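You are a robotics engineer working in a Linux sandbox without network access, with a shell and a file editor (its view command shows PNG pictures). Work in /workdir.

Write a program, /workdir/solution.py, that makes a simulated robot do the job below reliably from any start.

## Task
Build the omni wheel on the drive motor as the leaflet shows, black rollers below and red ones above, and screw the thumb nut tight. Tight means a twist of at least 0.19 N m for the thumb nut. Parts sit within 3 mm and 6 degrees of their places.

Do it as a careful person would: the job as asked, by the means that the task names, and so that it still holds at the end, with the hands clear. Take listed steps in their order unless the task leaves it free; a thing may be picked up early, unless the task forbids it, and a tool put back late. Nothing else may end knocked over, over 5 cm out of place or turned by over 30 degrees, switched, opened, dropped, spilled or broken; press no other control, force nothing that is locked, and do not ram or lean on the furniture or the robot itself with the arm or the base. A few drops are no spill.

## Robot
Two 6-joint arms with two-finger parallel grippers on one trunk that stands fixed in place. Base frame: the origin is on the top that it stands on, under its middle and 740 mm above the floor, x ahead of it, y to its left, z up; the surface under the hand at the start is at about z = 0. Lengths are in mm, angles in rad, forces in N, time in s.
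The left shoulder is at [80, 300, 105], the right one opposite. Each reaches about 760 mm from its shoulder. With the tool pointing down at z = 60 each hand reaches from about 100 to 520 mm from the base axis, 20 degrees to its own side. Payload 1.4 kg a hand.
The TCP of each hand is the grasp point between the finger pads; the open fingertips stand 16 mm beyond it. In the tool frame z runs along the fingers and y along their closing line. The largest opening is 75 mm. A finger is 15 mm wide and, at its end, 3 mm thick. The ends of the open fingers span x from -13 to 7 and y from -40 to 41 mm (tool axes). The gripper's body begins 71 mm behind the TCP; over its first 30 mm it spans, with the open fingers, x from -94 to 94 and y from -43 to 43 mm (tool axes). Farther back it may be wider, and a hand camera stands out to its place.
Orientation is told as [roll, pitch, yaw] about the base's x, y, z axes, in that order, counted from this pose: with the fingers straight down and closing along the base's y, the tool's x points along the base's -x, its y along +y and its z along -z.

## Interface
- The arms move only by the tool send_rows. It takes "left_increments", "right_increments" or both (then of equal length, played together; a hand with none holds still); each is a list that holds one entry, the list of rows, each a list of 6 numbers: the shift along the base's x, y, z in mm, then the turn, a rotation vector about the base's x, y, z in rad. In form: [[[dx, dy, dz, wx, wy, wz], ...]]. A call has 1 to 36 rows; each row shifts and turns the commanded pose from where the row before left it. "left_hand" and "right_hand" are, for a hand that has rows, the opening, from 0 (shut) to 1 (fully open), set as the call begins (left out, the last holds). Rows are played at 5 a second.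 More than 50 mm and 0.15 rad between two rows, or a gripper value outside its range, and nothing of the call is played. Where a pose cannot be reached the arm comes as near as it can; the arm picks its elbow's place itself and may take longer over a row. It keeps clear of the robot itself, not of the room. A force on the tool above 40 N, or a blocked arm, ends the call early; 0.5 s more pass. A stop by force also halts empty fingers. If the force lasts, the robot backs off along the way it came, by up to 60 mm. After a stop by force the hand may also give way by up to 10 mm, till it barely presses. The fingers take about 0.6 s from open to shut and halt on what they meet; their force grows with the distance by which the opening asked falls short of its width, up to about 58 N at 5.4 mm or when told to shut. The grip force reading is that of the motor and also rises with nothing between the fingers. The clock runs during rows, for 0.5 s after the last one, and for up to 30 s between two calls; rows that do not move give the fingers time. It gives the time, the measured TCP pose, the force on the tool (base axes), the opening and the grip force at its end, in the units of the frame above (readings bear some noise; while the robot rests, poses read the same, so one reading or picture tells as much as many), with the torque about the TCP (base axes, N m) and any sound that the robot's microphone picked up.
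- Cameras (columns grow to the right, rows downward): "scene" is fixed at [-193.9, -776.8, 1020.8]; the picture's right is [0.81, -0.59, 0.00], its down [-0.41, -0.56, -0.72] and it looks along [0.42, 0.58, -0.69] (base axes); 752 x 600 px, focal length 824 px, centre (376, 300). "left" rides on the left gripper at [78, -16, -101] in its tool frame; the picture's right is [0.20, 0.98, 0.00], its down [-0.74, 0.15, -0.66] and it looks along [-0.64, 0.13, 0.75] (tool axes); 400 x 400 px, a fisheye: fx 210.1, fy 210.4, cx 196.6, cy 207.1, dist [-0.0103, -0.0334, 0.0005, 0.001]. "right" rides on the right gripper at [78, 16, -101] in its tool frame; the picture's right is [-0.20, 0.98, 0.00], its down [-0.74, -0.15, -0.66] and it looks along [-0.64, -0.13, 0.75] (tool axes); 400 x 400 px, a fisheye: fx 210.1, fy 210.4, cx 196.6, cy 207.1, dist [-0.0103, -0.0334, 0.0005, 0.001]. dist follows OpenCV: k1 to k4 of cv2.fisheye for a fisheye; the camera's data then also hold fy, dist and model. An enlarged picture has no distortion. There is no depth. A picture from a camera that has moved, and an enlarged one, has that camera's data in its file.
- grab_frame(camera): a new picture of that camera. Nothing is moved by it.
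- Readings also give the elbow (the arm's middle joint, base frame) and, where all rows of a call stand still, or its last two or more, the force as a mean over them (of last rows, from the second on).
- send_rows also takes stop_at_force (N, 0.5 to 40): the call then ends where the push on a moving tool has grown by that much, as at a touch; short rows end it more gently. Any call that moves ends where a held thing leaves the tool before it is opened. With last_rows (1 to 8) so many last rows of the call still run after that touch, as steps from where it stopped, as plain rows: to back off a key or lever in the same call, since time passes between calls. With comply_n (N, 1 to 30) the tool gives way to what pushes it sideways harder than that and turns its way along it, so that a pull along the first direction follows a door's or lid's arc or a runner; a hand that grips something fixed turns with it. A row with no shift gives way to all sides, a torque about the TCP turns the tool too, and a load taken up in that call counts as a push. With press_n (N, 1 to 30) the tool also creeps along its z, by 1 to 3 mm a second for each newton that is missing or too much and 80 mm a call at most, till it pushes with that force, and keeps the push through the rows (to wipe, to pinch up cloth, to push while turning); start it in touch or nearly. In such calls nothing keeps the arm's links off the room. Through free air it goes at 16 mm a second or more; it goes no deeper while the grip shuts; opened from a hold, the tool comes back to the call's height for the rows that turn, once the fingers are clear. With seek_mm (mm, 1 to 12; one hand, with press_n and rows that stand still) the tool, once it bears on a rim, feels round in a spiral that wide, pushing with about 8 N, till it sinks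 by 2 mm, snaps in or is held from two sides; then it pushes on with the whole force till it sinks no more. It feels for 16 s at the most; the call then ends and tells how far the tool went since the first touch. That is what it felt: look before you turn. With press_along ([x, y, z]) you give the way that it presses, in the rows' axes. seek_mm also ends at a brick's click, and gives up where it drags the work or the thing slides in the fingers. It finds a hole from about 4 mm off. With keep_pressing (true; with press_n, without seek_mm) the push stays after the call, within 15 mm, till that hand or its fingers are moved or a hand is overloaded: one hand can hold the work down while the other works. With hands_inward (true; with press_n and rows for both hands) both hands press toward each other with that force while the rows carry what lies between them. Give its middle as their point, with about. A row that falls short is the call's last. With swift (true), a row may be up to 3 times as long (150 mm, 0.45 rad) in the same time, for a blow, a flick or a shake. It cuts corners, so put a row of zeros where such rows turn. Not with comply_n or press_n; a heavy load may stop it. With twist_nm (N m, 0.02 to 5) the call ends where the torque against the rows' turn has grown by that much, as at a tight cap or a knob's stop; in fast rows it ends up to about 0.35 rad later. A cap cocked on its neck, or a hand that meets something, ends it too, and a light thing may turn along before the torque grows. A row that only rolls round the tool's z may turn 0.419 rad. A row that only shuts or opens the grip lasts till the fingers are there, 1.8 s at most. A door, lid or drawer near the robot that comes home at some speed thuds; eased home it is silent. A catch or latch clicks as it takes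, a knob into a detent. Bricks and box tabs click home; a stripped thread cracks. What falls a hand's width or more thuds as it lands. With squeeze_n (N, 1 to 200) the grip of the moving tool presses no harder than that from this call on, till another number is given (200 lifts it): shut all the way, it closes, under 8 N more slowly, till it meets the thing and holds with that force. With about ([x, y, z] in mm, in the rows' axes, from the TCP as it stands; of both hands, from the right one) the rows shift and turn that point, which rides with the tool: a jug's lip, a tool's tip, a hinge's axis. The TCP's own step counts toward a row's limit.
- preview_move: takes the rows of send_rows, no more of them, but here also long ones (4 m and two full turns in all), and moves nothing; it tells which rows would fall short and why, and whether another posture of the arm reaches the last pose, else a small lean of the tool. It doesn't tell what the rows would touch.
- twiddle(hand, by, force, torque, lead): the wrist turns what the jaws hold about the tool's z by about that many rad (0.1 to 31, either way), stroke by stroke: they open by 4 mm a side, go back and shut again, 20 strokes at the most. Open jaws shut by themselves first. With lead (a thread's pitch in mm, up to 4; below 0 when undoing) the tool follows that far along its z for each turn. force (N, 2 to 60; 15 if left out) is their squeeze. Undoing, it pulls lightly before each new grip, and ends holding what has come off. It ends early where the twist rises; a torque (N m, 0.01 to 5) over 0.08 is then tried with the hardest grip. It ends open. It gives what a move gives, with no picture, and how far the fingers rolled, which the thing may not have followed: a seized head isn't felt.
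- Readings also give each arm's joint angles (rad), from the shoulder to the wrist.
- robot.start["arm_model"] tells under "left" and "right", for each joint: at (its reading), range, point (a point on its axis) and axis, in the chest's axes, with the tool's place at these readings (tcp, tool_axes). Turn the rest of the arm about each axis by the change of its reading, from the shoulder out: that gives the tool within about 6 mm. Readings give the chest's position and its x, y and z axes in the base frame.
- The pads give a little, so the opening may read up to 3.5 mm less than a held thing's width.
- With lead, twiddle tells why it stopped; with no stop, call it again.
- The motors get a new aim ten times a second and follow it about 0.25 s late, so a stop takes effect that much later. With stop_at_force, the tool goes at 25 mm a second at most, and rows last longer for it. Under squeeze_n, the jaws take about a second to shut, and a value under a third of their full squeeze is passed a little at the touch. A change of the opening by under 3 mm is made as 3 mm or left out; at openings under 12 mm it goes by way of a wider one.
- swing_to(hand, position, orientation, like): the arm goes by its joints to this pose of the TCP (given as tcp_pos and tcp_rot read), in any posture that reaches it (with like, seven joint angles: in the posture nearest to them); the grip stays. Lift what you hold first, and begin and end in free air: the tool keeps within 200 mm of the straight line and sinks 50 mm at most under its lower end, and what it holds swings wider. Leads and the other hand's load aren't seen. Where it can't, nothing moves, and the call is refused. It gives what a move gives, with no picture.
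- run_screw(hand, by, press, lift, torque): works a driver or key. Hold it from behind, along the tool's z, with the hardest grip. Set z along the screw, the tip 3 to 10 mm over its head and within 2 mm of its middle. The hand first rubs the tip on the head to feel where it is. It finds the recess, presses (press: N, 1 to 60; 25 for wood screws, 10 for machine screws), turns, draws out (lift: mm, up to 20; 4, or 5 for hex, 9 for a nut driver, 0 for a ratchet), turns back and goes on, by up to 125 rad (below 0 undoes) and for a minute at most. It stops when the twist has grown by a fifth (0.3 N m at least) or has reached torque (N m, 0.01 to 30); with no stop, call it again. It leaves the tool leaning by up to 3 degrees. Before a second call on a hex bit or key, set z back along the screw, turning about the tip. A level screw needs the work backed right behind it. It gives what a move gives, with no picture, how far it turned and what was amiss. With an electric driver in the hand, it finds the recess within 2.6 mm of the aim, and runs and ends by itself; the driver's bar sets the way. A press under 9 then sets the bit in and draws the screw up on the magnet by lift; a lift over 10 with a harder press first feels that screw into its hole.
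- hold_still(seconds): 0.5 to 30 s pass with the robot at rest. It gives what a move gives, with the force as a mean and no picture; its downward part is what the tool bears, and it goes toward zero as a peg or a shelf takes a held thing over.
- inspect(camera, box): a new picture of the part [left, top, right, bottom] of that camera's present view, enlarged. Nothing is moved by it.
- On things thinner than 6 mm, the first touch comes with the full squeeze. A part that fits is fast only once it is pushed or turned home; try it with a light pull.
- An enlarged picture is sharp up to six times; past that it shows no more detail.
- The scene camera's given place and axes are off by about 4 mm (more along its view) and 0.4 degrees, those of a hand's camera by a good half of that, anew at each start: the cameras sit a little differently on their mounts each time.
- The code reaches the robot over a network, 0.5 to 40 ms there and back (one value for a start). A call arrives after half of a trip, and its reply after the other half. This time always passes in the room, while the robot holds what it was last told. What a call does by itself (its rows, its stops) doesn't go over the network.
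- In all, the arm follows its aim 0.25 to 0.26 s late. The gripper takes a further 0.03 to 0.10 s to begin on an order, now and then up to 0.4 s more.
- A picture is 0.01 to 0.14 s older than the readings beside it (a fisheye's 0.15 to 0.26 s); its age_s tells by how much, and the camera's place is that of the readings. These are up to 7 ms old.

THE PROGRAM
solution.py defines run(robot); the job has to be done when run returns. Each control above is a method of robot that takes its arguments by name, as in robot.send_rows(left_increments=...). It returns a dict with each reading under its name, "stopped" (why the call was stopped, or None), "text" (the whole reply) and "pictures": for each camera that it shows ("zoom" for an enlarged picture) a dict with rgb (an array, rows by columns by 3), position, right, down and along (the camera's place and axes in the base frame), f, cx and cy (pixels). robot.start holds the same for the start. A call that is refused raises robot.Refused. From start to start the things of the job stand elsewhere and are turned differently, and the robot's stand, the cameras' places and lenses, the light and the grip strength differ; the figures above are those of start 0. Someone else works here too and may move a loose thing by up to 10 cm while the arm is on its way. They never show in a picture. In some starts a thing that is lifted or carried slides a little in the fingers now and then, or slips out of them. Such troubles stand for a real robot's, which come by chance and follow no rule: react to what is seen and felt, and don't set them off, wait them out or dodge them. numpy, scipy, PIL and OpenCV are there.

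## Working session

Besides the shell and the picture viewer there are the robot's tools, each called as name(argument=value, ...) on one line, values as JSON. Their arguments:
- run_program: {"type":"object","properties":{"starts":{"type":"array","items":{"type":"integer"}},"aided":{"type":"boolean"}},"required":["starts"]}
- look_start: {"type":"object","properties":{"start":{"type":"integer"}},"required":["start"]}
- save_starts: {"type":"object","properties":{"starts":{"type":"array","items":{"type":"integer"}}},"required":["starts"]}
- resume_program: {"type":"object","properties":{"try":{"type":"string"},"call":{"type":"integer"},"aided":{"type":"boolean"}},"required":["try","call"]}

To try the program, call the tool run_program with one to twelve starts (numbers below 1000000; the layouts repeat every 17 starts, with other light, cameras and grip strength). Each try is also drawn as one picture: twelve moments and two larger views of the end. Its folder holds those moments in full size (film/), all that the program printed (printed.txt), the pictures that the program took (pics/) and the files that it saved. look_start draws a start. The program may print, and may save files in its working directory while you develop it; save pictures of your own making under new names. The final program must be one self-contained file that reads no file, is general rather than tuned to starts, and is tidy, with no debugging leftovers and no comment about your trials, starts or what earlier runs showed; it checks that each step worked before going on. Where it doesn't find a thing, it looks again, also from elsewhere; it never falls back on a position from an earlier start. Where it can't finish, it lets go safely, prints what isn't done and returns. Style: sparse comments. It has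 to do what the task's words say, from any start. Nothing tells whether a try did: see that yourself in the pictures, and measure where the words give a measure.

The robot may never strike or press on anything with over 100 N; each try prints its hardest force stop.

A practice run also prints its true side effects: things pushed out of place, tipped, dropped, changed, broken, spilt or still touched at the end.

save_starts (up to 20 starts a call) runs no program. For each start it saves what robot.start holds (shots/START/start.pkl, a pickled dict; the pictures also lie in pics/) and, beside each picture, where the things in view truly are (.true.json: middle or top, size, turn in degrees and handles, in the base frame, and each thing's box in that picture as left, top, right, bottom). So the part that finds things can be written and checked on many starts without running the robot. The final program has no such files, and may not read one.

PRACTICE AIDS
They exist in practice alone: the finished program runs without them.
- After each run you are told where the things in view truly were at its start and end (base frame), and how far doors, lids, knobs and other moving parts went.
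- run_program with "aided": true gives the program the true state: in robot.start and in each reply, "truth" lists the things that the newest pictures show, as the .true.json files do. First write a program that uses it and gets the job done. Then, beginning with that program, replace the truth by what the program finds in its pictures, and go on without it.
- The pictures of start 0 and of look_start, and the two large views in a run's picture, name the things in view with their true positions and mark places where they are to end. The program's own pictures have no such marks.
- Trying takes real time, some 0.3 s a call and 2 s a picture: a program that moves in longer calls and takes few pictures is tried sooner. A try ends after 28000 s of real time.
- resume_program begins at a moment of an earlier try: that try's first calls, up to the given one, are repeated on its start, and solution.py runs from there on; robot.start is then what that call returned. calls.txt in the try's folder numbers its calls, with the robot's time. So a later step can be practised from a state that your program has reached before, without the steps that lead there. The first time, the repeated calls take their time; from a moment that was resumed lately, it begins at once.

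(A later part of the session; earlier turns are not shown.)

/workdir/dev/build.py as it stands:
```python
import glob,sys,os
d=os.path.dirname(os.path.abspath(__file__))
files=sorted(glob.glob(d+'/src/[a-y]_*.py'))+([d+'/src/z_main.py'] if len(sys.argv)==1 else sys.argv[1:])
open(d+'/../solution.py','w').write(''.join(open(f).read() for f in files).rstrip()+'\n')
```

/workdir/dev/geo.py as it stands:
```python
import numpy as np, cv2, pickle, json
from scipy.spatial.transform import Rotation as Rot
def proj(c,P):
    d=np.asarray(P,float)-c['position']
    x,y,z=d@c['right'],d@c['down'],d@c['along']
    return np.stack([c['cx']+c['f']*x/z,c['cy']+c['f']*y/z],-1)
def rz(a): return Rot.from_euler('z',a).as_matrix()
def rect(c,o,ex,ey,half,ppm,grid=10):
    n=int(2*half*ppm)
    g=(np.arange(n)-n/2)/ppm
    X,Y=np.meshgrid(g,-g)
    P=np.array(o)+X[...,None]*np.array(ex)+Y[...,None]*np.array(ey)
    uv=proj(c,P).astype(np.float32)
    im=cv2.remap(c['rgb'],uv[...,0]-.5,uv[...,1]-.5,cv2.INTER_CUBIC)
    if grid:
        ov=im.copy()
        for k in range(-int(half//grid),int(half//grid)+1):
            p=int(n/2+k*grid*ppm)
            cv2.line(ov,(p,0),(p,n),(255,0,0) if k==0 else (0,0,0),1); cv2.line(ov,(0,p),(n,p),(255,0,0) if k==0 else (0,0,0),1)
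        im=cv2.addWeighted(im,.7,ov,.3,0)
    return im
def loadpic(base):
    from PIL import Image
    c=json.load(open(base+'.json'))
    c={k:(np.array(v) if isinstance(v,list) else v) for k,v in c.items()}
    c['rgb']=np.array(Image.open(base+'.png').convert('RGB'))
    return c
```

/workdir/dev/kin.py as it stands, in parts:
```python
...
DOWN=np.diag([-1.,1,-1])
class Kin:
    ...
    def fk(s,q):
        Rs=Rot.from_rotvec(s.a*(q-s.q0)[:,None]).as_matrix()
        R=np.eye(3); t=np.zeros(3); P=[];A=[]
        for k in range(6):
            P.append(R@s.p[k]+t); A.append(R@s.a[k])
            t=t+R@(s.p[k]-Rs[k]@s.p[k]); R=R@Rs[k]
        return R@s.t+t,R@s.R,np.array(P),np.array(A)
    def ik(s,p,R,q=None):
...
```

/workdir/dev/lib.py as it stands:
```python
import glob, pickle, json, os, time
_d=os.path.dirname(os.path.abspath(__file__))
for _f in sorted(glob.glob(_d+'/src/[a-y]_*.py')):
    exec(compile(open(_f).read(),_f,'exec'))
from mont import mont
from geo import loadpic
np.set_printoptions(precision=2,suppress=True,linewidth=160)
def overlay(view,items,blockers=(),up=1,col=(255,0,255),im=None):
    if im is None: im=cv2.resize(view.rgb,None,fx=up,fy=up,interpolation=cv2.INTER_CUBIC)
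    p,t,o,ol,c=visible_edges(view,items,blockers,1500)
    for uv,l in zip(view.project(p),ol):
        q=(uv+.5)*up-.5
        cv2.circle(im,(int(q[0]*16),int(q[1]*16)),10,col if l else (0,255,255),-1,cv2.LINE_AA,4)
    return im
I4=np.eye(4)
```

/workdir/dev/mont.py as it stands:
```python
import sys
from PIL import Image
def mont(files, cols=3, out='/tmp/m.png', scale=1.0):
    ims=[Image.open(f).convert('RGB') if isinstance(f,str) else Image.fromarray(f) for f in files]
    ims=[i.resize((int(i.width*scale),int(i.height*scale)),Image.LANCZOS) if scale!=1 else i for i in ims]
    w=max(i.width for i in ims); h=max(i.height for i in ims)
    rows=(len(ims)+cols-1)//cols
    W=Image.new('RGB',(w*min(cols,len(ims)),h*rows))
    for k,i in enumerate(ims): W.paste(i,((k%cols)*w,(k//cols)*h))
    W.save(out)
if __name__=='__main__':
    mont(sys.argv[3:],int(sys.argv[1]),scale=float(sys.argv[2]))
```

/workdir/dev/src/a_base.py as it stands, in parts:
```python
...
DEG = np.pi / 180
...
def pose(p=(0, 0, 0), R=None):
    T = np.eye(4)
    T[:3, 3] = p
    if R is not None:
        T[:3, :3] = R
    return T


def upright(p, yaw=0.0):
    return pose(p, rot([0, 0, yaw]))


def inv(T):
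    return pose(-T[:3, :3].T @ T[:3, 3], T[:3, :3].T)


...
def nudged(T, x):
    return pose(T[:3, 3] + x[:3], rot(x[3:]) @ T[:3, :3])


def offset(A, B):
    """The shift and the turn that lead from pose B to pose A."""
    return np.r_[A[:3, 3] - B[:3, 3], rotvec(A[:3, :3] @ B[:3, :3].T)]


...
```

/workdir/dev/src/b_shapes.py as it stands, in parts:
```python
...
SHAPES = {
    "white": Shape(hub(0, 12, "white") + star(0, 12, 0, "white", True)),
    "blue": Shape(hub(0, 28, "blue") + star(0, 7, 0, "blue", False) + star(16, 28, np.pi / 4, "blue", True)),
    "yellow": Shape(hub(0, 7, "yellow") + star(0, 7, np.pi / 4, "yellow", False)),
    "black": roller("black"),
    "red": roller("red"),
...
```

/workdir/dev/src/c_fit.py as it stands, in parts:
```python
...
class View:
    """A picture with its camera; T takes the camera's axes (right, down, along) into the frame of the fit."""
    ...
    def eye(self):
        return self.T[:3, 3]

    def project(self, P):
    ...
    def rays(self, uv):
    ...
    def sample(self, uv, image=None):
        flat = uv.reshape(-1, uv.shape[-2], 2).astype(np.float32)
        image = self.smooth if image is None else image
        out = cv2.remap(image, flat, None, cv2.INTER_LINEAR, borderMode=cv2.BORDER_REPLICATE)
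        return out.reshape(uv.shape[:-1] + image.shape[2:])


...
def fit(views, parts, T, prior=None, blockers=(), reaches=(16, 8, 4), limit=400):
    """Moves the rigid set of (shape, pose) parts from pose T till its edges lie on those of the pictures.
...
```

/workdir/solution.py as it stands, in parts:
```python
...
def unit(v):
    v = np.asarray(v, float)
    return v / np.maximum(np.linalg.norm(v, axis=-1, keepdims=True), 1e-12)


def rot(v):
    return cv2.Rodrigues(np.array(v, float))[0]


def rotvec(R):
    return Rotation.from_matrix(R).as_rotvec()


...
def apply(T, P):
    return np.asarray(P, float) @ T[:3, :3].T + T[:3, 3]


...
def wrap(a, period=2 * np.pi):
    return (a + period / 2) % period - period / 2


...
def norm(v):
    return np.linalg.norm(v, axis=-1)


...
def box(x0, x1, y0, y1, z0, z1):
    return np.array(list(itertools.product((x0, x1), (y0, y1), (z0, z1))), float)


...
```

```bash
cd /workdir; cat runs/004_start1/printed.txt | cut -c1-220
```

```text
 asked [0 0 0] moved [0.1 0.3 0. ] [-0.   -0.11  0.11] off [0.1 0.3 0. ] [-0.   -0.11  0.11] F [0.3, 0.2, -0.5] None 1.3
time: 0.7
left_tcp_pos: [394.7, 292.4, 115.7]
left_tcp_rot: [-0.017, 0.019, 0.003]
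left_wrist_force: [0.2, -0.1, 0.7]
left_mean force: [-0.01, -0.3, -0.08]
left_ft_torque: [0.06, 0.0, 0.02]
left_finger_gap: 75.1
left_grasp_force: 0.1
left_joint angles: [0.012, 0.436, 0.0, 1.332, 1.393, 1.553, 0.016]
left_elbow: [191.0, 298.0, 344.1]
right_tcp_pos: [398.7, -293.2, 121.6]
right_tcp_rot: [0.014, 0.015, -0.002]
right_wrist_force: [0.3, 0.2, -0.5]
right_mean force: [-0.23, -0.32, -0.02]
right_ft_torque: [0.0, -0.01, 0.05]
right_finger_gap: 75.1
right_grasp_force: 0.1
right_joint angles: [0.012, 0.45, 0.0, 1.288, 1.419, 1.557, 0.014]
right_elbow: [195.1, -298.0, 343.0]
right joints allow a turn about the tool's z of: [2.094, -2.094]
chest position: [-0.0, -0.0, 105.1]
chest axes: [[1.0, 0.0, 0.0], [0.0, 1.0, 0.0], [0.0, 0.0, 1.0]] dict_keys([])
 asked [0 0 0] moved [0. 0. 0.] [0. 0. 0.] off [0.1 0.3 0. ] [-0.   -0.11  0.11] F [0.3, -1.1, -0.5] None 1.3
 asked [-68.6  93.5  98.4] moved [-70.5  92.7  99. ] [  3.88 -21.83  19.6 ] off [-1.8 -0.5  0.6] [0.53 1.04 0.05] F [3.7, 0.7, 3.9] None 2.0
 asked [-21. 223. -20.] moved [-16.7 222.4 -18.2] [ 0.43 -1.82 30.6 ] off [ 2.5 -1.1  2.4] [ 0.82 -0.45 -1.34] F [-4.2, -5.3, -5.4] None 2.5
 asked [1. 0. 0.] moved [-0.5 -0.8  0.9] [-0.12  0.03  0.21] off [ 1.  -1.9  3.3] [ 0.69 -0.42 -1.13] F [-5.9, -6.1, -5.8] None 1.1
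 asked [1. 0. 0.] moved [0.1 0.  0.1] [ 0.02 -0.15  0.13] off [ 0.1 -1.9  3.4] [ 0.72 -0.57 -1.01] F [-4.5, -6.5, -5.9] None 0.9
 asked [1. 0. 0.] moved [0.7 0.3 0.1] [-0.04  0.04  0.11] off [-0.2 -1.6  3.5] [ 0.67 -0.54 -0.89] F [-5.7, -7.5, -6.3] None 0.7
 asked [1. 0. 0.] moved [ 0.8 -0.3  0. ] [-0.07 -0.08 -0.04] off [-0.4 -1.9  3.5] [ 0.61 -0.62 -0.94] F [-5.7, -6.4, -6.3] None 1.5
 asked [1. 0. 0.] moved [ 0.6  0.7 -0.1] [ 0.04 -0.04  0.11] off [-0.8 -1.2  3.4] [ 0.65 -0.65 -0.82] F [-5.6, -7.5, -6.6] None 1.5
 asked [-1.  0.  0.] moved [-0.2  0.2  0.1] [0. 0. 0.] off [ 0.  -1.   3.5] [ 0.65 -0.65 -0.82] F [-4.4, -5.2, -4.9] None 1.5
 asked [-1.  0.  0.] moved [-0.6  0.4 -0.2] [ 0.04 -0.04  0.06] off [ 0.4 -0.6  3.3] [ 0.7  -0.69 -0.76] F [-3.2, -3.6, -3.7] None 1.3
 asked [-1.  0.  0.] moved [0.  0.1 0. ] [0. 0. 0.] off [ 1.4 -0.5  3.3] [ 0.7  -0.69 -0.76] F [-3.0, -4.1, -3.0] None 1.9
 asked [-1.  0.  0.] moved [-0.2  0.1  0. ] [0. 0. 0.] off [ 2.2 -0.4  3.3] [ 0.7  -0.69 -0.76] F [-1.1, -2.5, -2.1] None 1.0
 asked [-1.  0.  0.] moved [-0.1  0.   0.1] [0. 0. 0.] off [ 3.1 -0.4  3.4] [ 0.7  -0.69 -0.76] F [0.9, -2.3, -0.5] None 1.0
 asked [0. 1. 0.] moved [-0.1  0.1 -0.1] [0. 0. 0.] off [ 3.  -1.3  3.3] [ 0.7  -0.69 -0.76] F [-1.0, -2.7, -2.0] None 1.5
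 asked [0. 1. 0.] moved [0.  0.1 0. ] [0. 0. 0.] off [ 3.  -2.2  3.3] [ 0.7  -0.69 -0.76] F [-1.7, -3.7, -2.1] None 1.5
 asked [0. 1. 0.] moved [-0.1  0.1  0. ] [0. 0. 0.] off [ 2.9 -3.1  3.3] [ 0.7  -0.69 -0.76] F [-2.7, -4.9, -4.8] None 1.6
 asked [0. 1. 0.] moved [-0.6  0.9 -0.5] [-0.04  0.04  0.11] off [ 2.3 -3.2  2.8] [ 0.66 -0.65 -0.65] F [-4.6, -7.3, -4.9] None 1.6
 asked [0. 1. 0.] moved [0.7 1.1 0.1] [ 0.09 -0.07  0.11] off [ 3.  -3.1  2.9] [ 0.75 -0.72 -0.53] F [-3.2, -6.3, -5.9] None 1.7
 asked [ 0. -1.  0.] moved [-0.1  0.1  0. ] [0. 0. 0.] off [ 2.9 -2.   2.9] [ 0.75 -0.72 -0.53] F [-2.7, -5.0, -3.7] None 0.9
 asked [ 0. -1.  0.] moved [0.  0.  0.1] [0. 0. 0.] off [ 2.9 -1.   3. ] [ 0.75 -0.72 -0.53] F [-3.0, -4.0, -3.6] None 0.7
 asked [ 0. -1.  0.] moved [0. 0. 0.] [0. 0. 0.] off [2.9 0.  3. ] [ 0.75 -0.72 -0.53] F [-1.3, -2.2, -1.6] None 0.9
 asked [ 0. -1.  0.] moved [ 0.1 -0.1  0. ] [0. 0. 0.] off [3.  0.9 3. ] [ 0.75 -0.72 -0.53] F [-2.1, -2.4, -1.8] None 0.8
 asked [ 0. -1.  0.] moved [ 0.1 -0.1  0. ] [0. 0. 0.] off [3.1 1.8 3. ] [ 0.75 -0.72 -0.53] F [0.4, 0.4, 1.2] None 1.3
 asked [0. 0. 1.] moved [ 0.  -0.1  0. ] [0. 0. 0.] off [3.1 1.7 2. ] [ 0.75 -0.72 -0.53] F [-0.5, -0.5, -1.1] None 1.2
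 asked [0. 0. 1.] moved [-0.2 -0.2  0. ] [-0.09  0.07  0.  ] off [2.9 1.5 1. ] [ 0.66 -0.65 -0.53] F [-2.0, -2.5, -2.0] None 1.8
 asked [0. 0. 1.] moved [-0.5 -1.  -0.4] [-0.27  0.21  0.  ] off [ 2.4  0.5 -0.4] [ 0.39 -0.44 -0.53] F [-3.0, -3.8, -4.2] None 1.2
 asked [0. 0. 1.] moved [-0.5 -0.4  0. ] [-0.09  0.07 -0.  ] off [ 1.9  0.1 -1.4] [ 0.3  -0.37 -0.53] F [-3.3, -3.6, -4.0] None 1.2
 asked [0. 0. 1.] moved [-0.5 -0.6  0.1] [-0.13  0.11 -0.  ] off [ 1.4 -0.5 -2.3] [ 0.16 -0.26 -0.53] F [-3.4, -4.7, -4.6] None 1.2
 asked [ 0.  0. -1.] moved [-0.2 -0.1  0. ] [-0.01  0.08  0.02] off [ 1.2 -0.6 -1.3] [ 0.15 -0.18 -0.51] F [-2.8, -3.4, -3.9] None 1.2
 asked [ 0.  0. -1.] moved [0. 0. 0.] [0. 0. 0.] off [ 1.2 -0.6 -0.3] [ 0.15 -0.18 -0.51] F [-1.4, -2.0, -1.7] None 1.2
 asked [ 0.  0. -1.] moved [0. 0. 0.] [ 0.01 -0.08 -0.02] off [ 1.2 -0.6  0.7] [ 0.16 -0.26 -0.53] F [-0.9, -1.5, -1.5] None 1.2
 asked [ 0.  0. -1.] moved [ 0.2 -0.1  0. ] [0. 0. 0.] off [ 1.4 -0.7  1.7] [ 0.16 -0.26 -0.53] F [-0.8, -2.6, -2.6] None 1.2
 asked [ 0.  0. -1.] moved [-0.2  0.1  0. ] [0. 0. 0.] off [ 1.2 -0.6  2.7] [ 0.16 -0.26 -0.53] F [2.2, 2.7, 2.4] None 1.8
 asked [  0.   0. -30.] moved [ -2.3  -1.9 -22.4] [-2.98  2.23  0.07] off [-1.1 -2.5 10.3] [ 0.31 -0.52 -0.45] F [-0.3, 0.7, 2.2] None 1.5
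 asked [0. 0. 0.] moved [ -2.8  -3.7 -15.5] [10.58 -7.96 -0.17] off [-3.9 -6.2 -5.2] [-2.42  2.1  -0.63] F [3.3, 3.4, 3.2] None 2.3
 asked [0. 0. 0.] moved [5.3 7.4 7.5] [  0.29  19.09 -33.81] off [1.4 1.2 2.3] [-0.03 -2.29  1.9 ] F [-5.9, -5.9, -4.2] None 3.2
 asked [0. 0. 0.] moved [-1.4 -0.9 -6.6] [-15.72 -15.9   71.82] off [ 0.   0.3 -4.3] [-0.17  1.55 -2.23] F [3.6, 5.0, 3.5] None 4.0
 asked [0. 0. 0.] moved [-0.1 -0.3 -3.7] [  19.66   25.93 -111.13] off [-0.1  0.  -8. ] [-1.95  0.42  1.55] F [3.5, 5.7, 3.3] None 4.7
 asked [0. 0. 0.] moved [-0.1  0.4 11.2] [-11.63 -18.99  72.79] off [-0.2  0.4  3.2] [ 1.56  0.48 -1.87] F [-3.8, -5.0, -3.2] None 5.3
 asked [0. 0. 0.] moved [  3.6   3.6 -10.8] [  1.12  -5.05 -38.19] off [ 3.4  4.  -7.6] [-0.5   1.21  1.97] F [5.7, 6.2, 3.3] None 3.4
 asked [0. 0. 0.] moved [-3.9 -3.5  9. ] [ 0.75 -1.8  75.99] off [-0.5  0.5  1.4] [ 0.31 -1.09 -2.05] F [-6.1, -4.6, -4.9] None 4.8
 asked [0. 0. 0.] moved [ 1.8 -0.5  1.3] [ -5.29   3.41 -34.19] off [1.3 0.  2.7] [ 1.27 -0.49  1.76] F [-4.3, -7.1, -5.1] None 2.5
 asked [-39. -53.   0.] moved [-40.7 -53.1  -3.4] [-2.1   1.59 -1.43] off [-0.4 -0.1 -0.7] [-0.81  1.12  0.32] F [3.6, 2.7, 3.7] None 2.0
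 asked [70. 80. 20.] moved [61.  75.8 19.6] [ 9.69 -7.42 -0.24] off [-9.4 -4.3 -1.1] [-0.61  1.05  0.16] F [-5.0, -5.2, -3.8] None 2.5
 asked [-31. -27. -20.] moved [-18.9 -20.8 -15.6] [-7.43  5.66  0.24] off [2.7 1.9 3.3] [ 1.45 -0.65  0.33] F [-5.5, -7.5, -5.6] None 1.5
```

```bash
cd /workdir/dev; cat > t3.py <<'EOF'
from lib import *
from kin import Kin
log=pickle.load(open('../runs/004_start1/log.pkl','rb'))
st=pickle.load(open('../shots/1/start.pkl','rb')); K=Kin(st['arm_model']['right'],np.array(st['chest position']))
def readpose(r,h): return pose(r[h+'_tcp_pos'],Rotation.from_euler('xyz',r[h+'_tcp_rot']).as_matrix()@DOWN)
ims=[]
for tag,r,g,z,cmd in log:
    vs=[View(g),View(z)]
    best=None
    for M in (upright([309,23,0],68*DEG),upright([353,65,0],68*DEG)):
      for k in range(12):
        rs=np.random.RandomState(k)
        C=vs[0].T; T0=nudged(C,np.r_[rs.randn(3)*4,rs.randn(3)*.03]*(k>0))@inv(C)@M
        f=fit(vs[:1],[(SHAPES['motor'],I4)],T0,reaches=(20,12,6,4))
        if best is None or f.score>best[0].score: best=f,M
    f,M=best
    f=fit(vs,[(SHAPES['motor'],I4)],f.T,reaches=(6,4))
    Tr=readpose(r,'right'); Tt=M@inv(f.T)@Tr
    q=np.array(r['right_joint angles'])[K.J]; qc,_=K.ik(cmd[:3,3],cmd[:3,:3],q); t,R,_,_=K.fk(q)
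    print(tag,M[0,3],round(f.score,2),'true-read',offset(Tt,Tr)*[1,1,1,57.3,57.3,57.3],'lag',(qc-q)*1000//1,'fk',(t-Tr[:3,3]).round(1))
    ims.append(overlay(vs[0],[(SHAPES['motor'],f.T)]))
print(inv(Tr)@vs[0].T)
mont(ims[:1]+ims[4:15],4)
EOF
python3 t3.py
```

```text
a 309.0 0.72 true-read [-0.72 -6.24 -1.84  0.96  0.98  0.32] lag [  6.  13. -13.  14.  -5. -17.] fk [-0.2 -0.2 -0. ]
s0 309.0 0.8 true-read [-1.67  5.24 -2.37 -0.26  1.12  1.25] lag [ 5.  6.  3.  8. -5. -6.] fk [0.1 0.1 0.5]
s1 309.0 0.81 true-read [-3.09  4.27 -2.23  0.15  0.78  1.33] lag [ 1. -1.  9.  8. -5. -6.] fk [-0.2  0.2  0.2]
s2 309.0 0.8 true-read [-1.97  5.52 -2.09 -0.28  1.16  1.29] lag [ 1. -1. 12. -7. -5. -6.] fk [-0.2  0.2  0.3]
p0 309.0 0.77 true-read [-1.66  4.66  5.32  0.51  0.77  1.24] lag [ -1.  11.  24. -26.  -6.  -6.] fk [-0.5  0.1  0.1]
p1 353.0 0.77 true-read [-7.89 -3.86  0.48 -3.74  3.39  1.45] lag [  2. -21.  24. -60.  -1.  -8.] fk [-0.1  0.  -0. ]
p2 353.0 0.83 true-read [ 2.89  7.67  4.58 -0.14  1.74  3.88] lag [-11.  14. -14.  23. -21.  31.] fk [-0.2 -0.3 -0.2]
p3 353.0 0.73 true-read [-2.37  6.65  3.12 -1.41  2.85 -1.22] lag [  8. -22.  17. -15.  10. -37.] fk [ 0.2 -0.3 -0.2]
p4 353.0 0.83 true-read [-1.39  2.71  2.44  0.62  2.52  3.22] lag [ -5. -32.  22. -23. -12.  26.] fk [ 0.2 -0.3  0.5]
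p5 353.0 0.76 true-read [-2.34  2.76  1.56 -0.01  2.48 -1.26] lag [  8.  14. -12.  12.  12. -31.] fk [ 0.1 -0.2 -0.2]
p6 353.0 0.85 true-read [ 0.24  2.82  0.93 -0.63  4.94  3.89] lag [  9. -31.  17.   7.  24.  38.] fk [0.4 0.1 0.3]
p7 353.0 0.72 true-read [-4.43  1.03  2.2   0.09  1.01 -0.72] lag [ -9.  23. -27.  31. -26. -39.] fk [ 0.1 -0.3  0.8]
p8 353.0 0.79 true-read [-2.08  4.5   2.19  0.13  1.22  3.95] lag [  6.  19. -21.  25.  17.  32.] fk [0.2 0.4 0.1]
p9 353.0 0.8 true-read [ 1.81  8.32  0.44 -0.59  2.78  1.22] lag [  1. -22.  25. -28.   9.   7.] fk [-0.4  0.2  0.2]
p10 353.0 0.77 true-read [-10.92  -3.21  -1.39  -1.7    1.92   1.98] lag [ -8.  21. -29. -13.   2. -10.] fk [ 0.4 -0.5  0.1]
p11 353.0 0.78 true-read [1.28 9.13 4.12 1.2  0.   1.61] lag [ 5. 12. -9. 23.  8.  8.] fk [0.1 0.1 0.1]
[[  -0.2    -0.74   -0.64   79.02]
 [   0.98   -0.15   -0.13   15.94]
 [   0.     -0.66    0.75 -100.94]
 [   0.      0.      0.      1.  ]]
```

View /tmp/m.png

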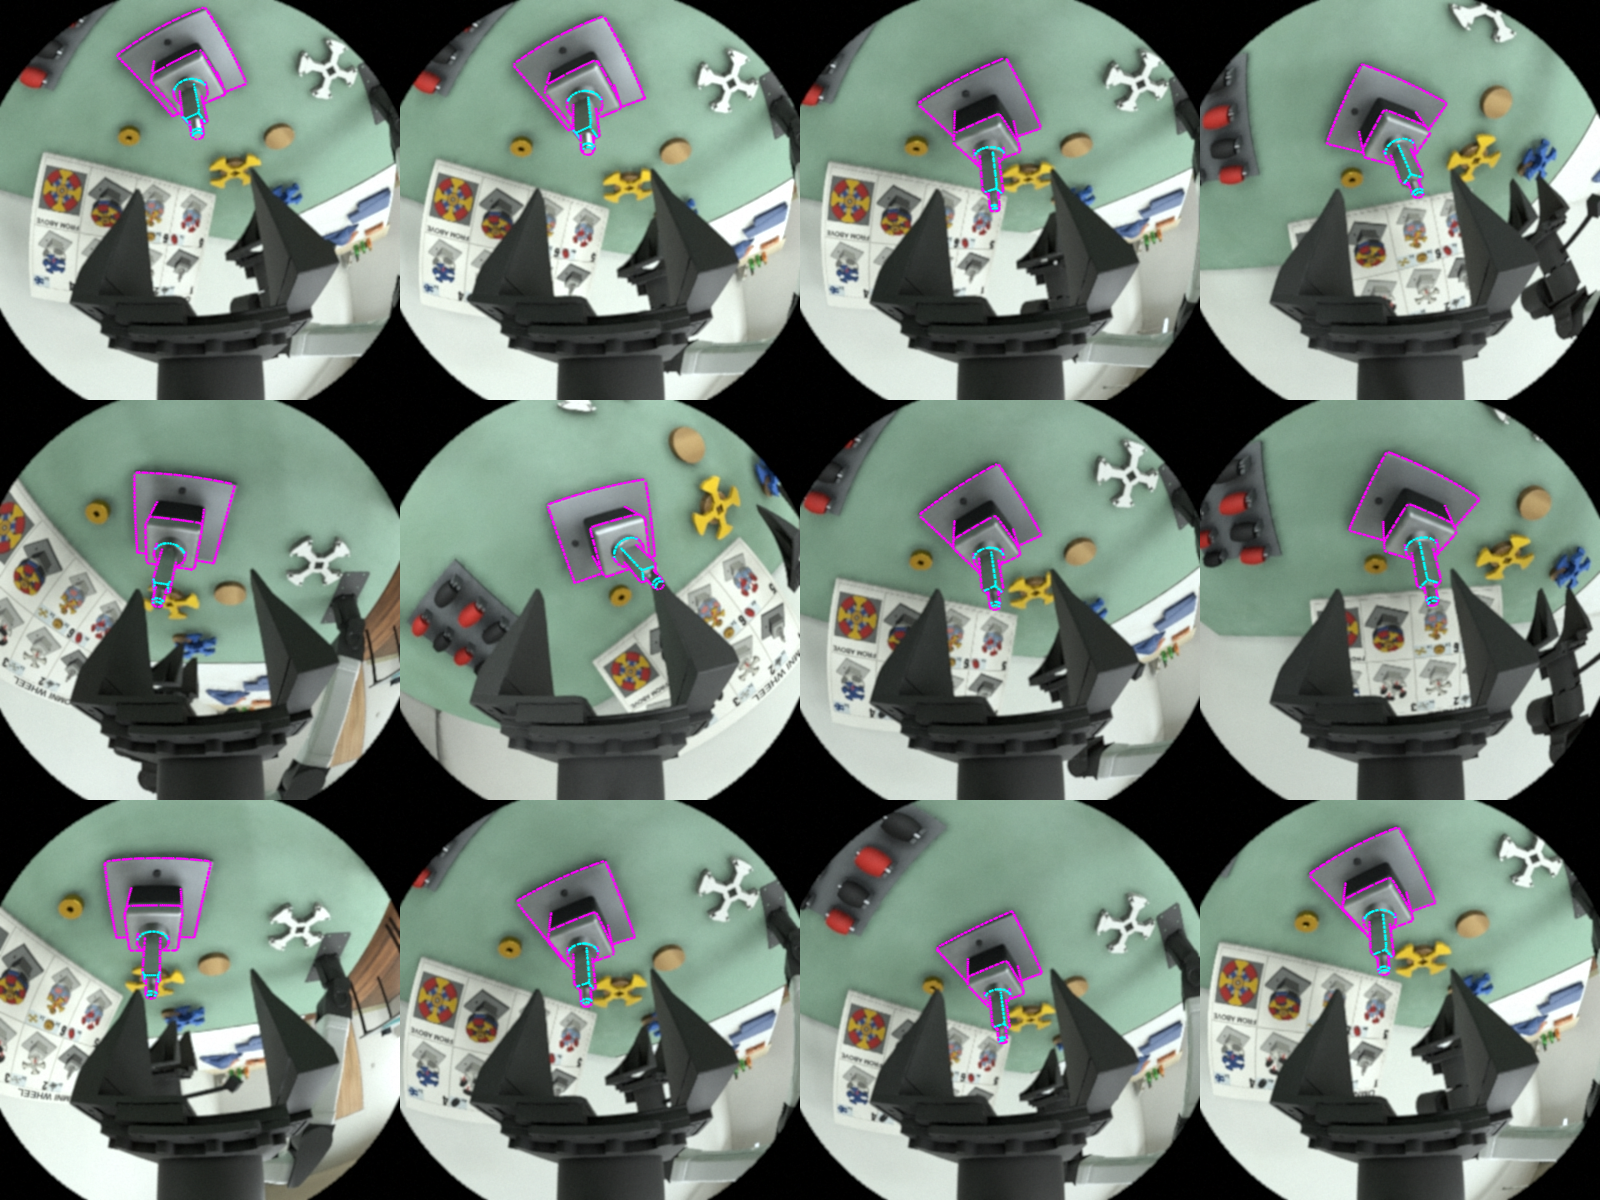

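```bash
cd /workdir/dev; cat > t3.py <<'EOF'
from lib import *
from kin import Kin
log=pickle.load(open('../runs/004_start1/log.pkl','rb'))
st=pickle.load(open('../shots/1/start.pkl','rb')); K=Kin(st['arm_model']['right'],np.array(st['chest position']))
def readpose(r,h): return pose(r[h+'_tcp_pos'],Rotation.from_euler('xyz',r[h+'_tcp_rot']).as_matrix()@DOWN)
np.set_printoptions(precision=1)
for n,(tag,r,g,z,cmd) in enumerate(log):
    M=upright([309,23,0],68*DEG) if n<5 else upright([353,65,0],68*DEG)
    out=[]
    for v in (View(g),View(z)):
      best=None
      for k in range(12):
        rs=np.random.RandomState(k)
        C=v.T; T0=nudged(C,np.r_[rs.randn(3)*4,rs.randn(3)*.03]*(k>0))@inv(C)@M
        f=fit([v],[(SHAPES['motor'],I4)],T0,reaches=(30,20,12,6,4))
        if best is None or f.score>best.score: best=f
      f=best
      Tr=readpose(r,'right'); Tt=M@inv(f.T)@Tr
      q=np.array(r['right_joint angles'])[K.J]; qt,_=K.ik(Tt[:3,3],Tt[:3,:3],q)
      out+=[round(f.score,2),offset(Tt,Tr)[:3]]
    qc,_=K.ik(cmd[:3,3],cmd[:3,:3],q)
    print(tag,*out,'dq',((qt-q)*1000).round().astype(int),'lag',((qc-q)*1000).round().astype(int), np.round(g['position']-z['position'],1))
EOF
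python3 t3.py
```

```text
a 0.8 [-1.2 -6.3 -0. ] 0.82 [ 0.9 -0.2 -1.1] dq [ -9  38 -56  46 -18  -9] lag [  6  14 -13  15  -5 -17] [0.1 0.  0. ]
s0 0.8 [-3.   3.6 -2. ] 0.82 [-0.6  6.4 -2.4] dq [  5  50 -66  41 -18 -11] lag [ 5  7  3  8 -5 -6] [0. 0. 0.]
s1 0.8 [-4.1  3.4 -1.7] 0.83 [-0.8  6.7 -2.7] dq [  4  49 -65  39 -19 -12] lag [ 1  0 10  8 -5 -6] [0. 0. 0.]
s2 0.79 [-3.4  3.9 -1.6] 0.83 [-0.8  6.7 -2.5] dq [  4  52 -70  43 -19 -11] lag [ 1  0 12 -6 -5 -6] [0. 0. 0.]
p0 0.77 [-4.1  2.7  5.9] 0.78 [-0.6  5.9  4.8] dq [  2  45 -87  53 -20 -13] lag [ -1  12  25 -26  -5  -6] [ 0.  -0.1  0.2]
p1 0.81 [-3.5 -1.1 -3.5] 0.78 [-10.9  -8.8  -2.9] dq [  3 -13  12  46 -17 -20] lag [  2 -21  24 -60  -1  -8] [-0.5 -0.7  0.6]
p2 0.83 [2.8 7.4 5.1] 0.86 [2.6 7.5 4. ] dq [  -4   73 -123   71  -42  -60] lag [-10  15 -13  24 -21  31] [ 0.2  0.  -0.1]
p3 0.82 [-3.7  4.3  3.4] 0.7 [-1.4  8.1  2.1] dq [   4  108 -180  130  -20   31] lag [  8 -22  18 -14  11 -36] [-0.4  0.2 -0.1]
p4 0.81 [-0.4  3.   2.9] 0.88 [-2.6  2.5  1.7] dq [ -9  28 -39  28 -50 -54] lag [ -5 -32  22 -22 -12  26] [-0.1 -0.2 -0.1]
p5 0.75 [-1.3  4.2  2.5] 0.8 [-3.3  1.5 -0.2] dq [ -4  13 -20  21 -29  18] lag [  8  15 -12  13  13 -31] [-0.2  0.2  0. ]
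p6 0.85 [-0.   2.9  0.9] 0.87 [0.7 2.9 0.4] dq [ -27   82 -132   99  -90  -73] lag [  9 -31  17   7  25  39] [-0.3 -0.5 -0.1]
p7 0.78 [-2.7  6.1  4.2] 0.76 [-3.8  2.  -3.3] dq [  1 -46  89 -82 -21  17] lag [ -8  23 -27  31 -26 -39] [-0.5  0.1  0.1]
p8 0.81 [ 0.7  6.1 -1.1] 0.82 [-0.   5.3  2.1] dq [ -4  54 -92  65 -47 -68] lag [  6  20 -20  25  18  32] [ 0.  -0.1 -0.3]
p9 0.82 [3.4 9.2 1. ] 0.82 [1.4 6.7 0.1] dq [ -8  58 -73  49 -38 -24] lag [  2 -21  26 -28   9   7] [-0.1  0.   0.2]
p10 0.78 [-10.2  -2.   -1. ] 0.8 [-10.8  -4.2  -2.7] dq [  8  -3   4  38 -25 -24] lag [ -7  22 -28 -13   2  -9] [-0.1 -0.1  0. ]
p11 0.79 [ 2.4 11.2  3.9] 0.8 [2.2 9.3 3.2] dq [  2  30 -55  11 -24 -21] lag [ 5 13 -8 23  9  8] [ 0.1  0.1 -0.1]
```

```bash
cd /workdir/dev; cat > t4.py <<'EOF'
from lib import *
log=pickle.load(open('../runs/004_start1/log.pkl','rb'))
ims=[]
for n in (2,3,0,6):
    tag,r,g,z,cmd=log[n]
    a,b=View(g),View(z)
    uv=np.stack(np.meshgrid(np.arange(400),np.arange(400)),-1).astype(float)
    w=a.sample(a.project(b.eye+100*b.rays(uv)),a.rgb)
    G=[cv2.GaussianBlur(cv2.cvtColor(i,cv2.COLOR_RGB2GRAY).astype(np.float32),(0,0),s) for i,s in ((w,1),(b.rgb,1.8))]
    cc,W=cv2.findTransformECC(G[0],G[1],np.eye(2,3,dtype=np.float32),cv2.MOTION_AFFINE)
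    print(tag,z['f'],z['cx'],z['cy'],cc,W.round(4).tolist(),g['age_s'],z['age_s'])
    if n==2: ims+=[w,b.rgb]
    if n==2:
        M=upright([309,23,0],68*DEG)
        for v in (a,b):
            f=fit([v],[(SHAPES['motor'],I4)],M,reaches=(30,30,20,12,6,4)); print(offset(f.T,M)*[1,1,1,57,57,57])
            im=overlay(b,[(SHAPES['motor'],f.T)],up=2); ims.append(im)
mont([cv2.resize(i,(800,800)) for i in ims],2)
EOF
python3 t4.py
```

```text
s1 150.6 322.8 322.8 0.8847781928458109 [[0.9952999949455261, 0.0010000000474974513, 1.1713000535964966], [0.006800000090152025, 1.0063999891281128, -3.9700000286102295]] 0.189 0.175
[ 5.88 -5.02  1.77 -0.47 -0.55 -1.18]
[ 5.59 -4.58  2.25  0.52 -1.36 -1.34]
s2 150.6 322.8 322.8 0.8809975456794404 [[0.9941999912261963, -0.0008999999845400453, 2.1161000728607178], [0.004100000020116568, 1.0018999576568604, -1.7769999504089355]] 0.196 0.183
a 150.0 321.5 321.5 0.8764462684891566 [[1.0037000179290771, 0.001500000013038516, -2.8907999992370605], [0.004900000058114529, 1.0189000368118286, -8.3056001663208]] 0.197 0.184
p2 277.8 285.5 438.7 0.9885169301394817 [[0.9980999827384949, 0.009800000116229057, -1.930799961090088], [-0.004900000058114529, 1.0049999952316284, 0.20829999446868896]] 0.203 0.18
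```

View /tmp/m.png

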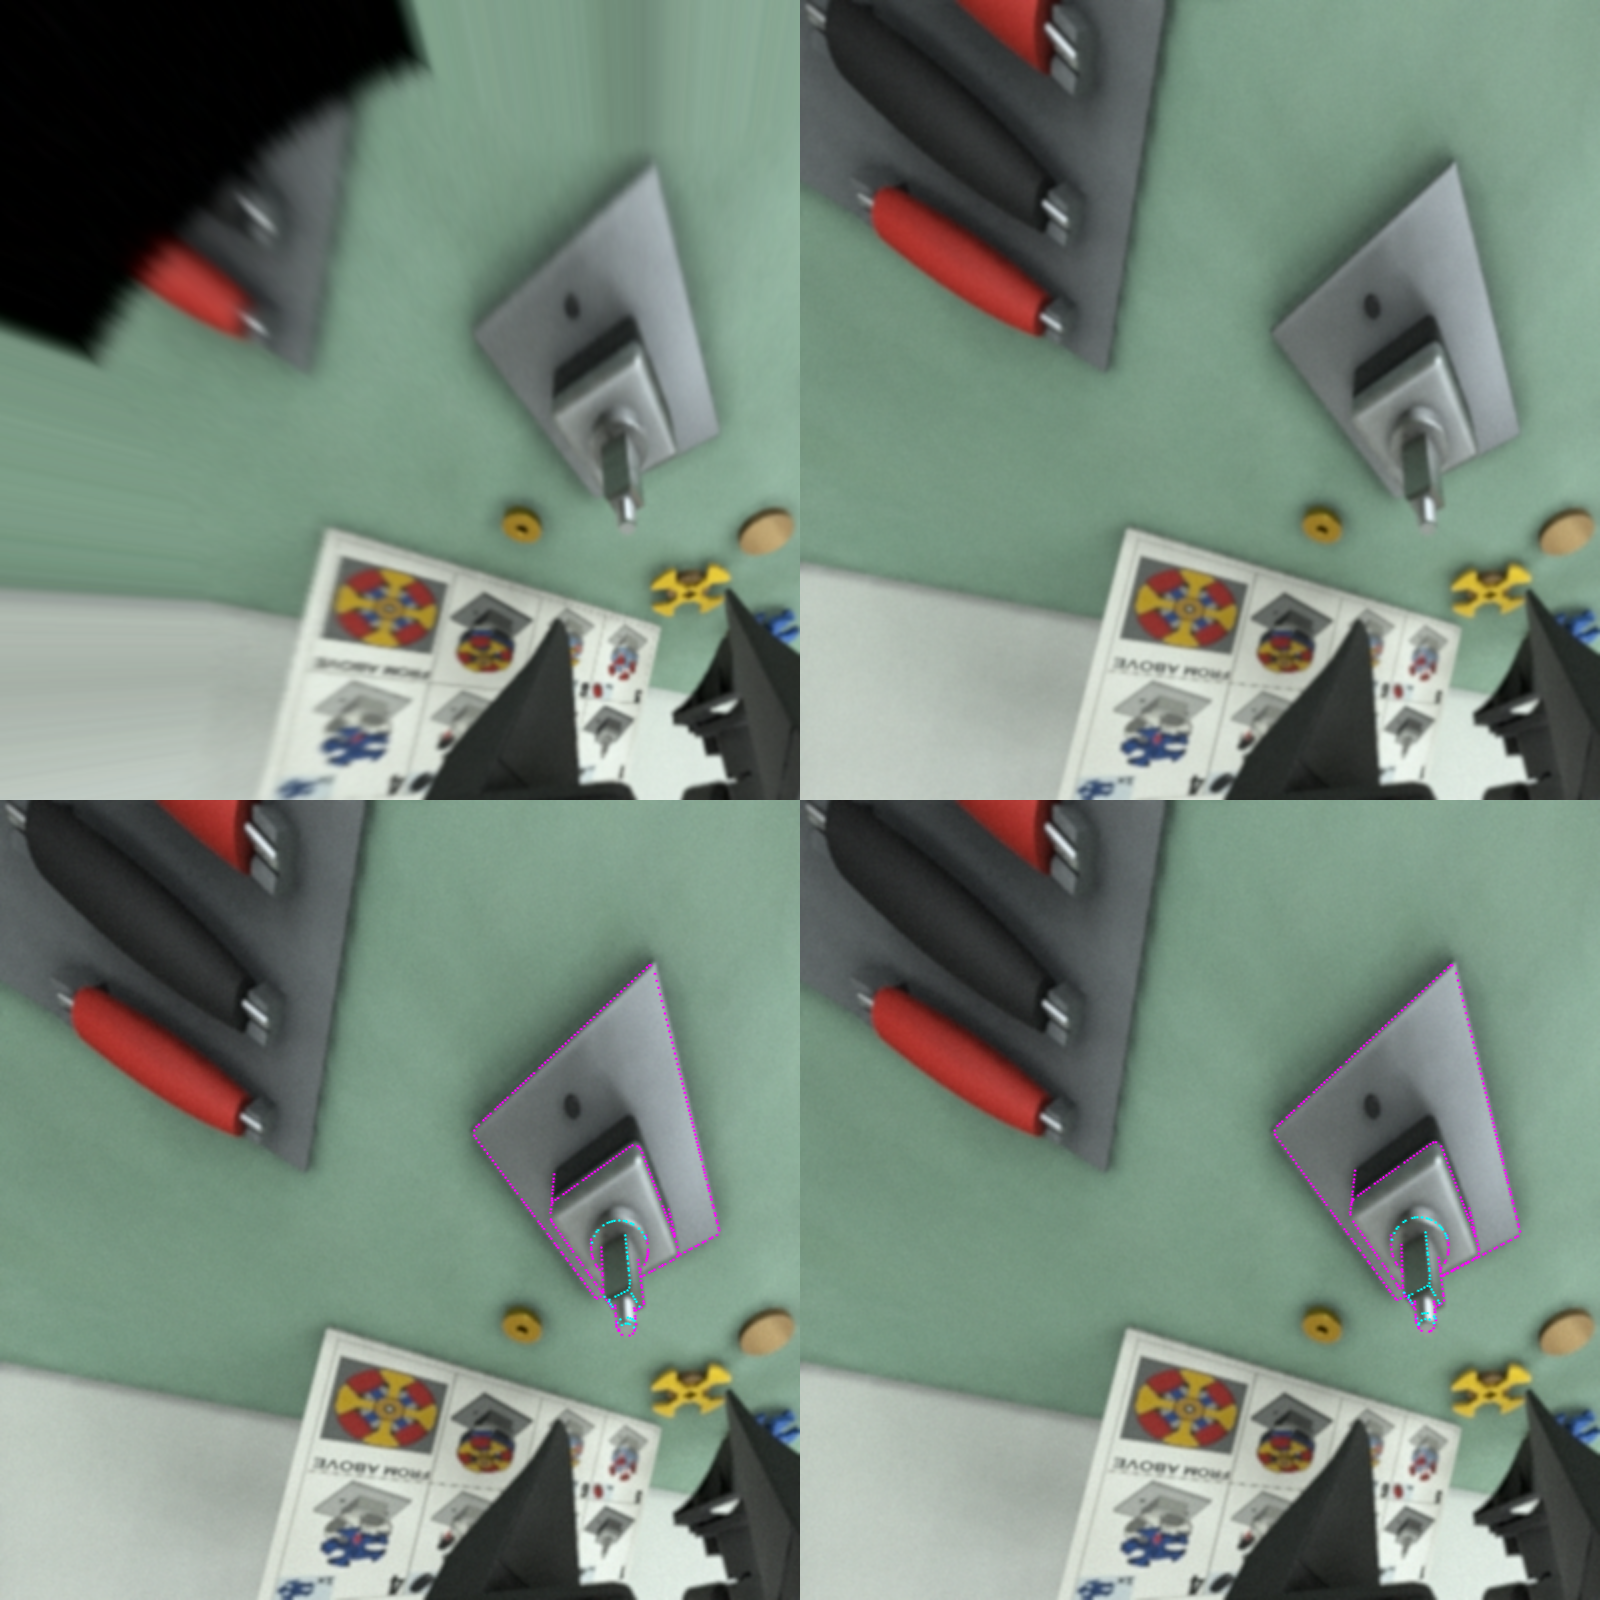

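```bash
cd /workdir/dev
cat > src/d_kin.py <<'EOF'

# ---------------------------------------------------------------- kinematics

class Chain:
    """The six moving joints of one arm."""

    def __init__(self, model, chest):
        self.used = [i for i, axis in enumerate(model["axis"]) if np.any(axis)]
        self.q0 = np.array(model["at"])[self.used]
        self.low, self.high = np.array(model["range"])[self.used].T
        self.points = apply(chest, np.array(model["point"])[self.used])
        self.axes = unit(np.array(model["axis"])[self.used] @ chest[:3, :3].T)
        self.tool = chest @ pose(model["tcp"], rot(rotvec(np.array(model["tool_axes"]).T)))
        self.foot = self.points[0] * [1, 1, 0]

    def frames(self, q):
        """The tool's pose, the joints' places and the Jacobian."""
        R, t = np.eye(3), np.zeros(3)
        points, axes = np.empty((6, 3)), np.empty((6, 3))
        for k, (p, a) in enumerate(zip(self.points, self.axes)):
            points[k], axes[k] = R @ p + t, R @ a
            R = R @ rot(a * (q[k] - self.q0[k]))
            t = points[k] - R @ p
        T = pose(t, R) @ self.tool
        return T, points, np.r_[np.cross(axes, T[:3, 3] - points).T, axes.T]

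    def forward(self, q):
        return self.frames(q)[0]

    def solve(self, T, q=None):
        """Joint angles for a tool pose, without regard to the limits; None if it is out of reach."""
        if q is None:
            d = T[:3, 3] - 150 * T[:3, 2] - self.foot
            q = np.r_[np.arctan2(d[1], d[0]) * np.sign(self.axes[0, 2]), 0.5, 1.3, 1.0, np.pi / 2, 0.0]
        scale = np.array([1, 1, 1, 200, 200, 200])
        for _ in range(30):
            now, _, J = self.frames(q)
            e = scale * np.r_[T[:3, 3] - now[:3, 3], cv2.Rodrigues(T[:3, :3] @ now[:3, :3].T)[0][:, 0]]
            if np.abs(e).max() < 0.02:
                return np.r_[q[:5], wrap(q[5])]
            J = J * scale[:, None]
            step = np.linalg.solve(J.T @ J + 20 * np.eye(6), J.T @ e)
            q = q + step * min(1, 0.6 / np.abs(step).max())
        return None

    def slack(self, q):
        """The least room to a joint limit."""
        return -1.0 if q is None else min((q - self.low).min(), (self.high - q).min())

EOF
cat > exp/common.py <<'EOF'
import pickle, time
def readpose(r,h):
    return pose(r[h+'_tcp_pos'],Rotation.from_euler('xyz',r[h+'_tcp_rot']).as_matrix()@DOWN)
def PP(p,az,lean,roll=0): return pose(p,rot([0,0,az*DEG])@rot([0,-lean*DEG,0])@DOWN@rot([0,0,roll*DEG]))
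class X:
    def __init__(s,robot,h):
        s.r=robot; s.h=h; s.cmd=readpose(robot.start,h); s.last=robot.start; s.log=[]
        s.K=Chain(robot.start['arm_model'][h],pose(robot.start['chest position'])); s.fish=robot.start['pictures'][h]
        s.mount=inv(s.cmd)@View(s.fish).T
    def send(s,rows,**k):
        r=s.r.send_rows(**{s.h+'_increments':[[list(map(float,x)) for x in rows]]},**k)
        for x in rows: s.cmd=nudged(s.cmd,np.array(x,float))
        s.last=r
        if r['stopped']: print('STOP',r['stopped'])
        return r
    def goto(s,T,rest=1,step=30,**k):
        d=offset(T,s.cmd); n=int(max(norm(d[:3])/step,norm(d[3:])/.1))+1
        return s.send([d/n]*n+[np.zeros(6)]*rest,**k)
    def zoom(s,P,pad=8):
        v=View(s.fish,readpose(s.last,s.h)@s.mount); uv=v.project(P)
        b=np.clip(np.r_[uv.min(0)-pad,uv.max(0)+pad],0,400)
        return s.r.inspect(camera=s.h,box=[int(x) for x in b])['pictures']['zoom']
    def rec(s,tag,*pics):
        s.log.append((tag,{k:v for k,v in s.last.items() if k not in('pictures','text')},s.cmd,pics))
    def save(s): pickle.dump(s.log,open('log.pkl','wb'))
def truth(r,name): return [t for t in r['truth'] if t['name'].startswith(name)]
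EOF
cat > exp/e2.py <<'EOF'
def run(robot):
    t0=time.time()
    m=truth(robot.start,'drive')[0]; M=upright(np.array(m['centre'])-[0,0,72],m['yaw']*DEG)
    h='right' if M[1,3]<20 else 'left'
    x=X(robot,h); d=M[:3,3]-x.K.foot; az=np.arctan2(d[1],d[0])/DEG
    x.goto(PP(x.cmd[:3,3]*[.8,1,0]+[0,0,220],0,22))
    x.goto(PP(M[:3,3]+[0,0,205],az,26))
    def upd():
        g=robot.grab_frame(camera=h); m=truth(g,'drive')[0]
        return upright(np.array(m['centre'])-[0,0,72],m['yaw']*DEG)
    M=upd(); x.goto(PP(M[:3,3]+[0,0,205],az,26)); M=upd()
    T=PP(M[:3,3]+[0,0,178]-15*unit(d),az,26); x.goto(T,2)
    q0=x.K.solve(T)
    pts=apply(M,box(-30,30,-30,30,45,66).tolist()+[[0,0,143],[0,0,-10]])
    for j,A in enumerate([.03,.04,.05,.08,.08,.12]):
        for s in (1,.75,.5,.25,0,-.25,-.5,-.75,-1,-.5,0,.5,1,0):
            q=q0.copy(); q[j]+=A*s
            x.goto(x.K.forward(q),1)
            x.rec((j,s*A,M),x.zoom(pts,14))
    x.save(); print('real',time.time()-t0, t0)
EOF
python3 build.py exp/common.py exp/e2.py
```

```text
(no output)
```

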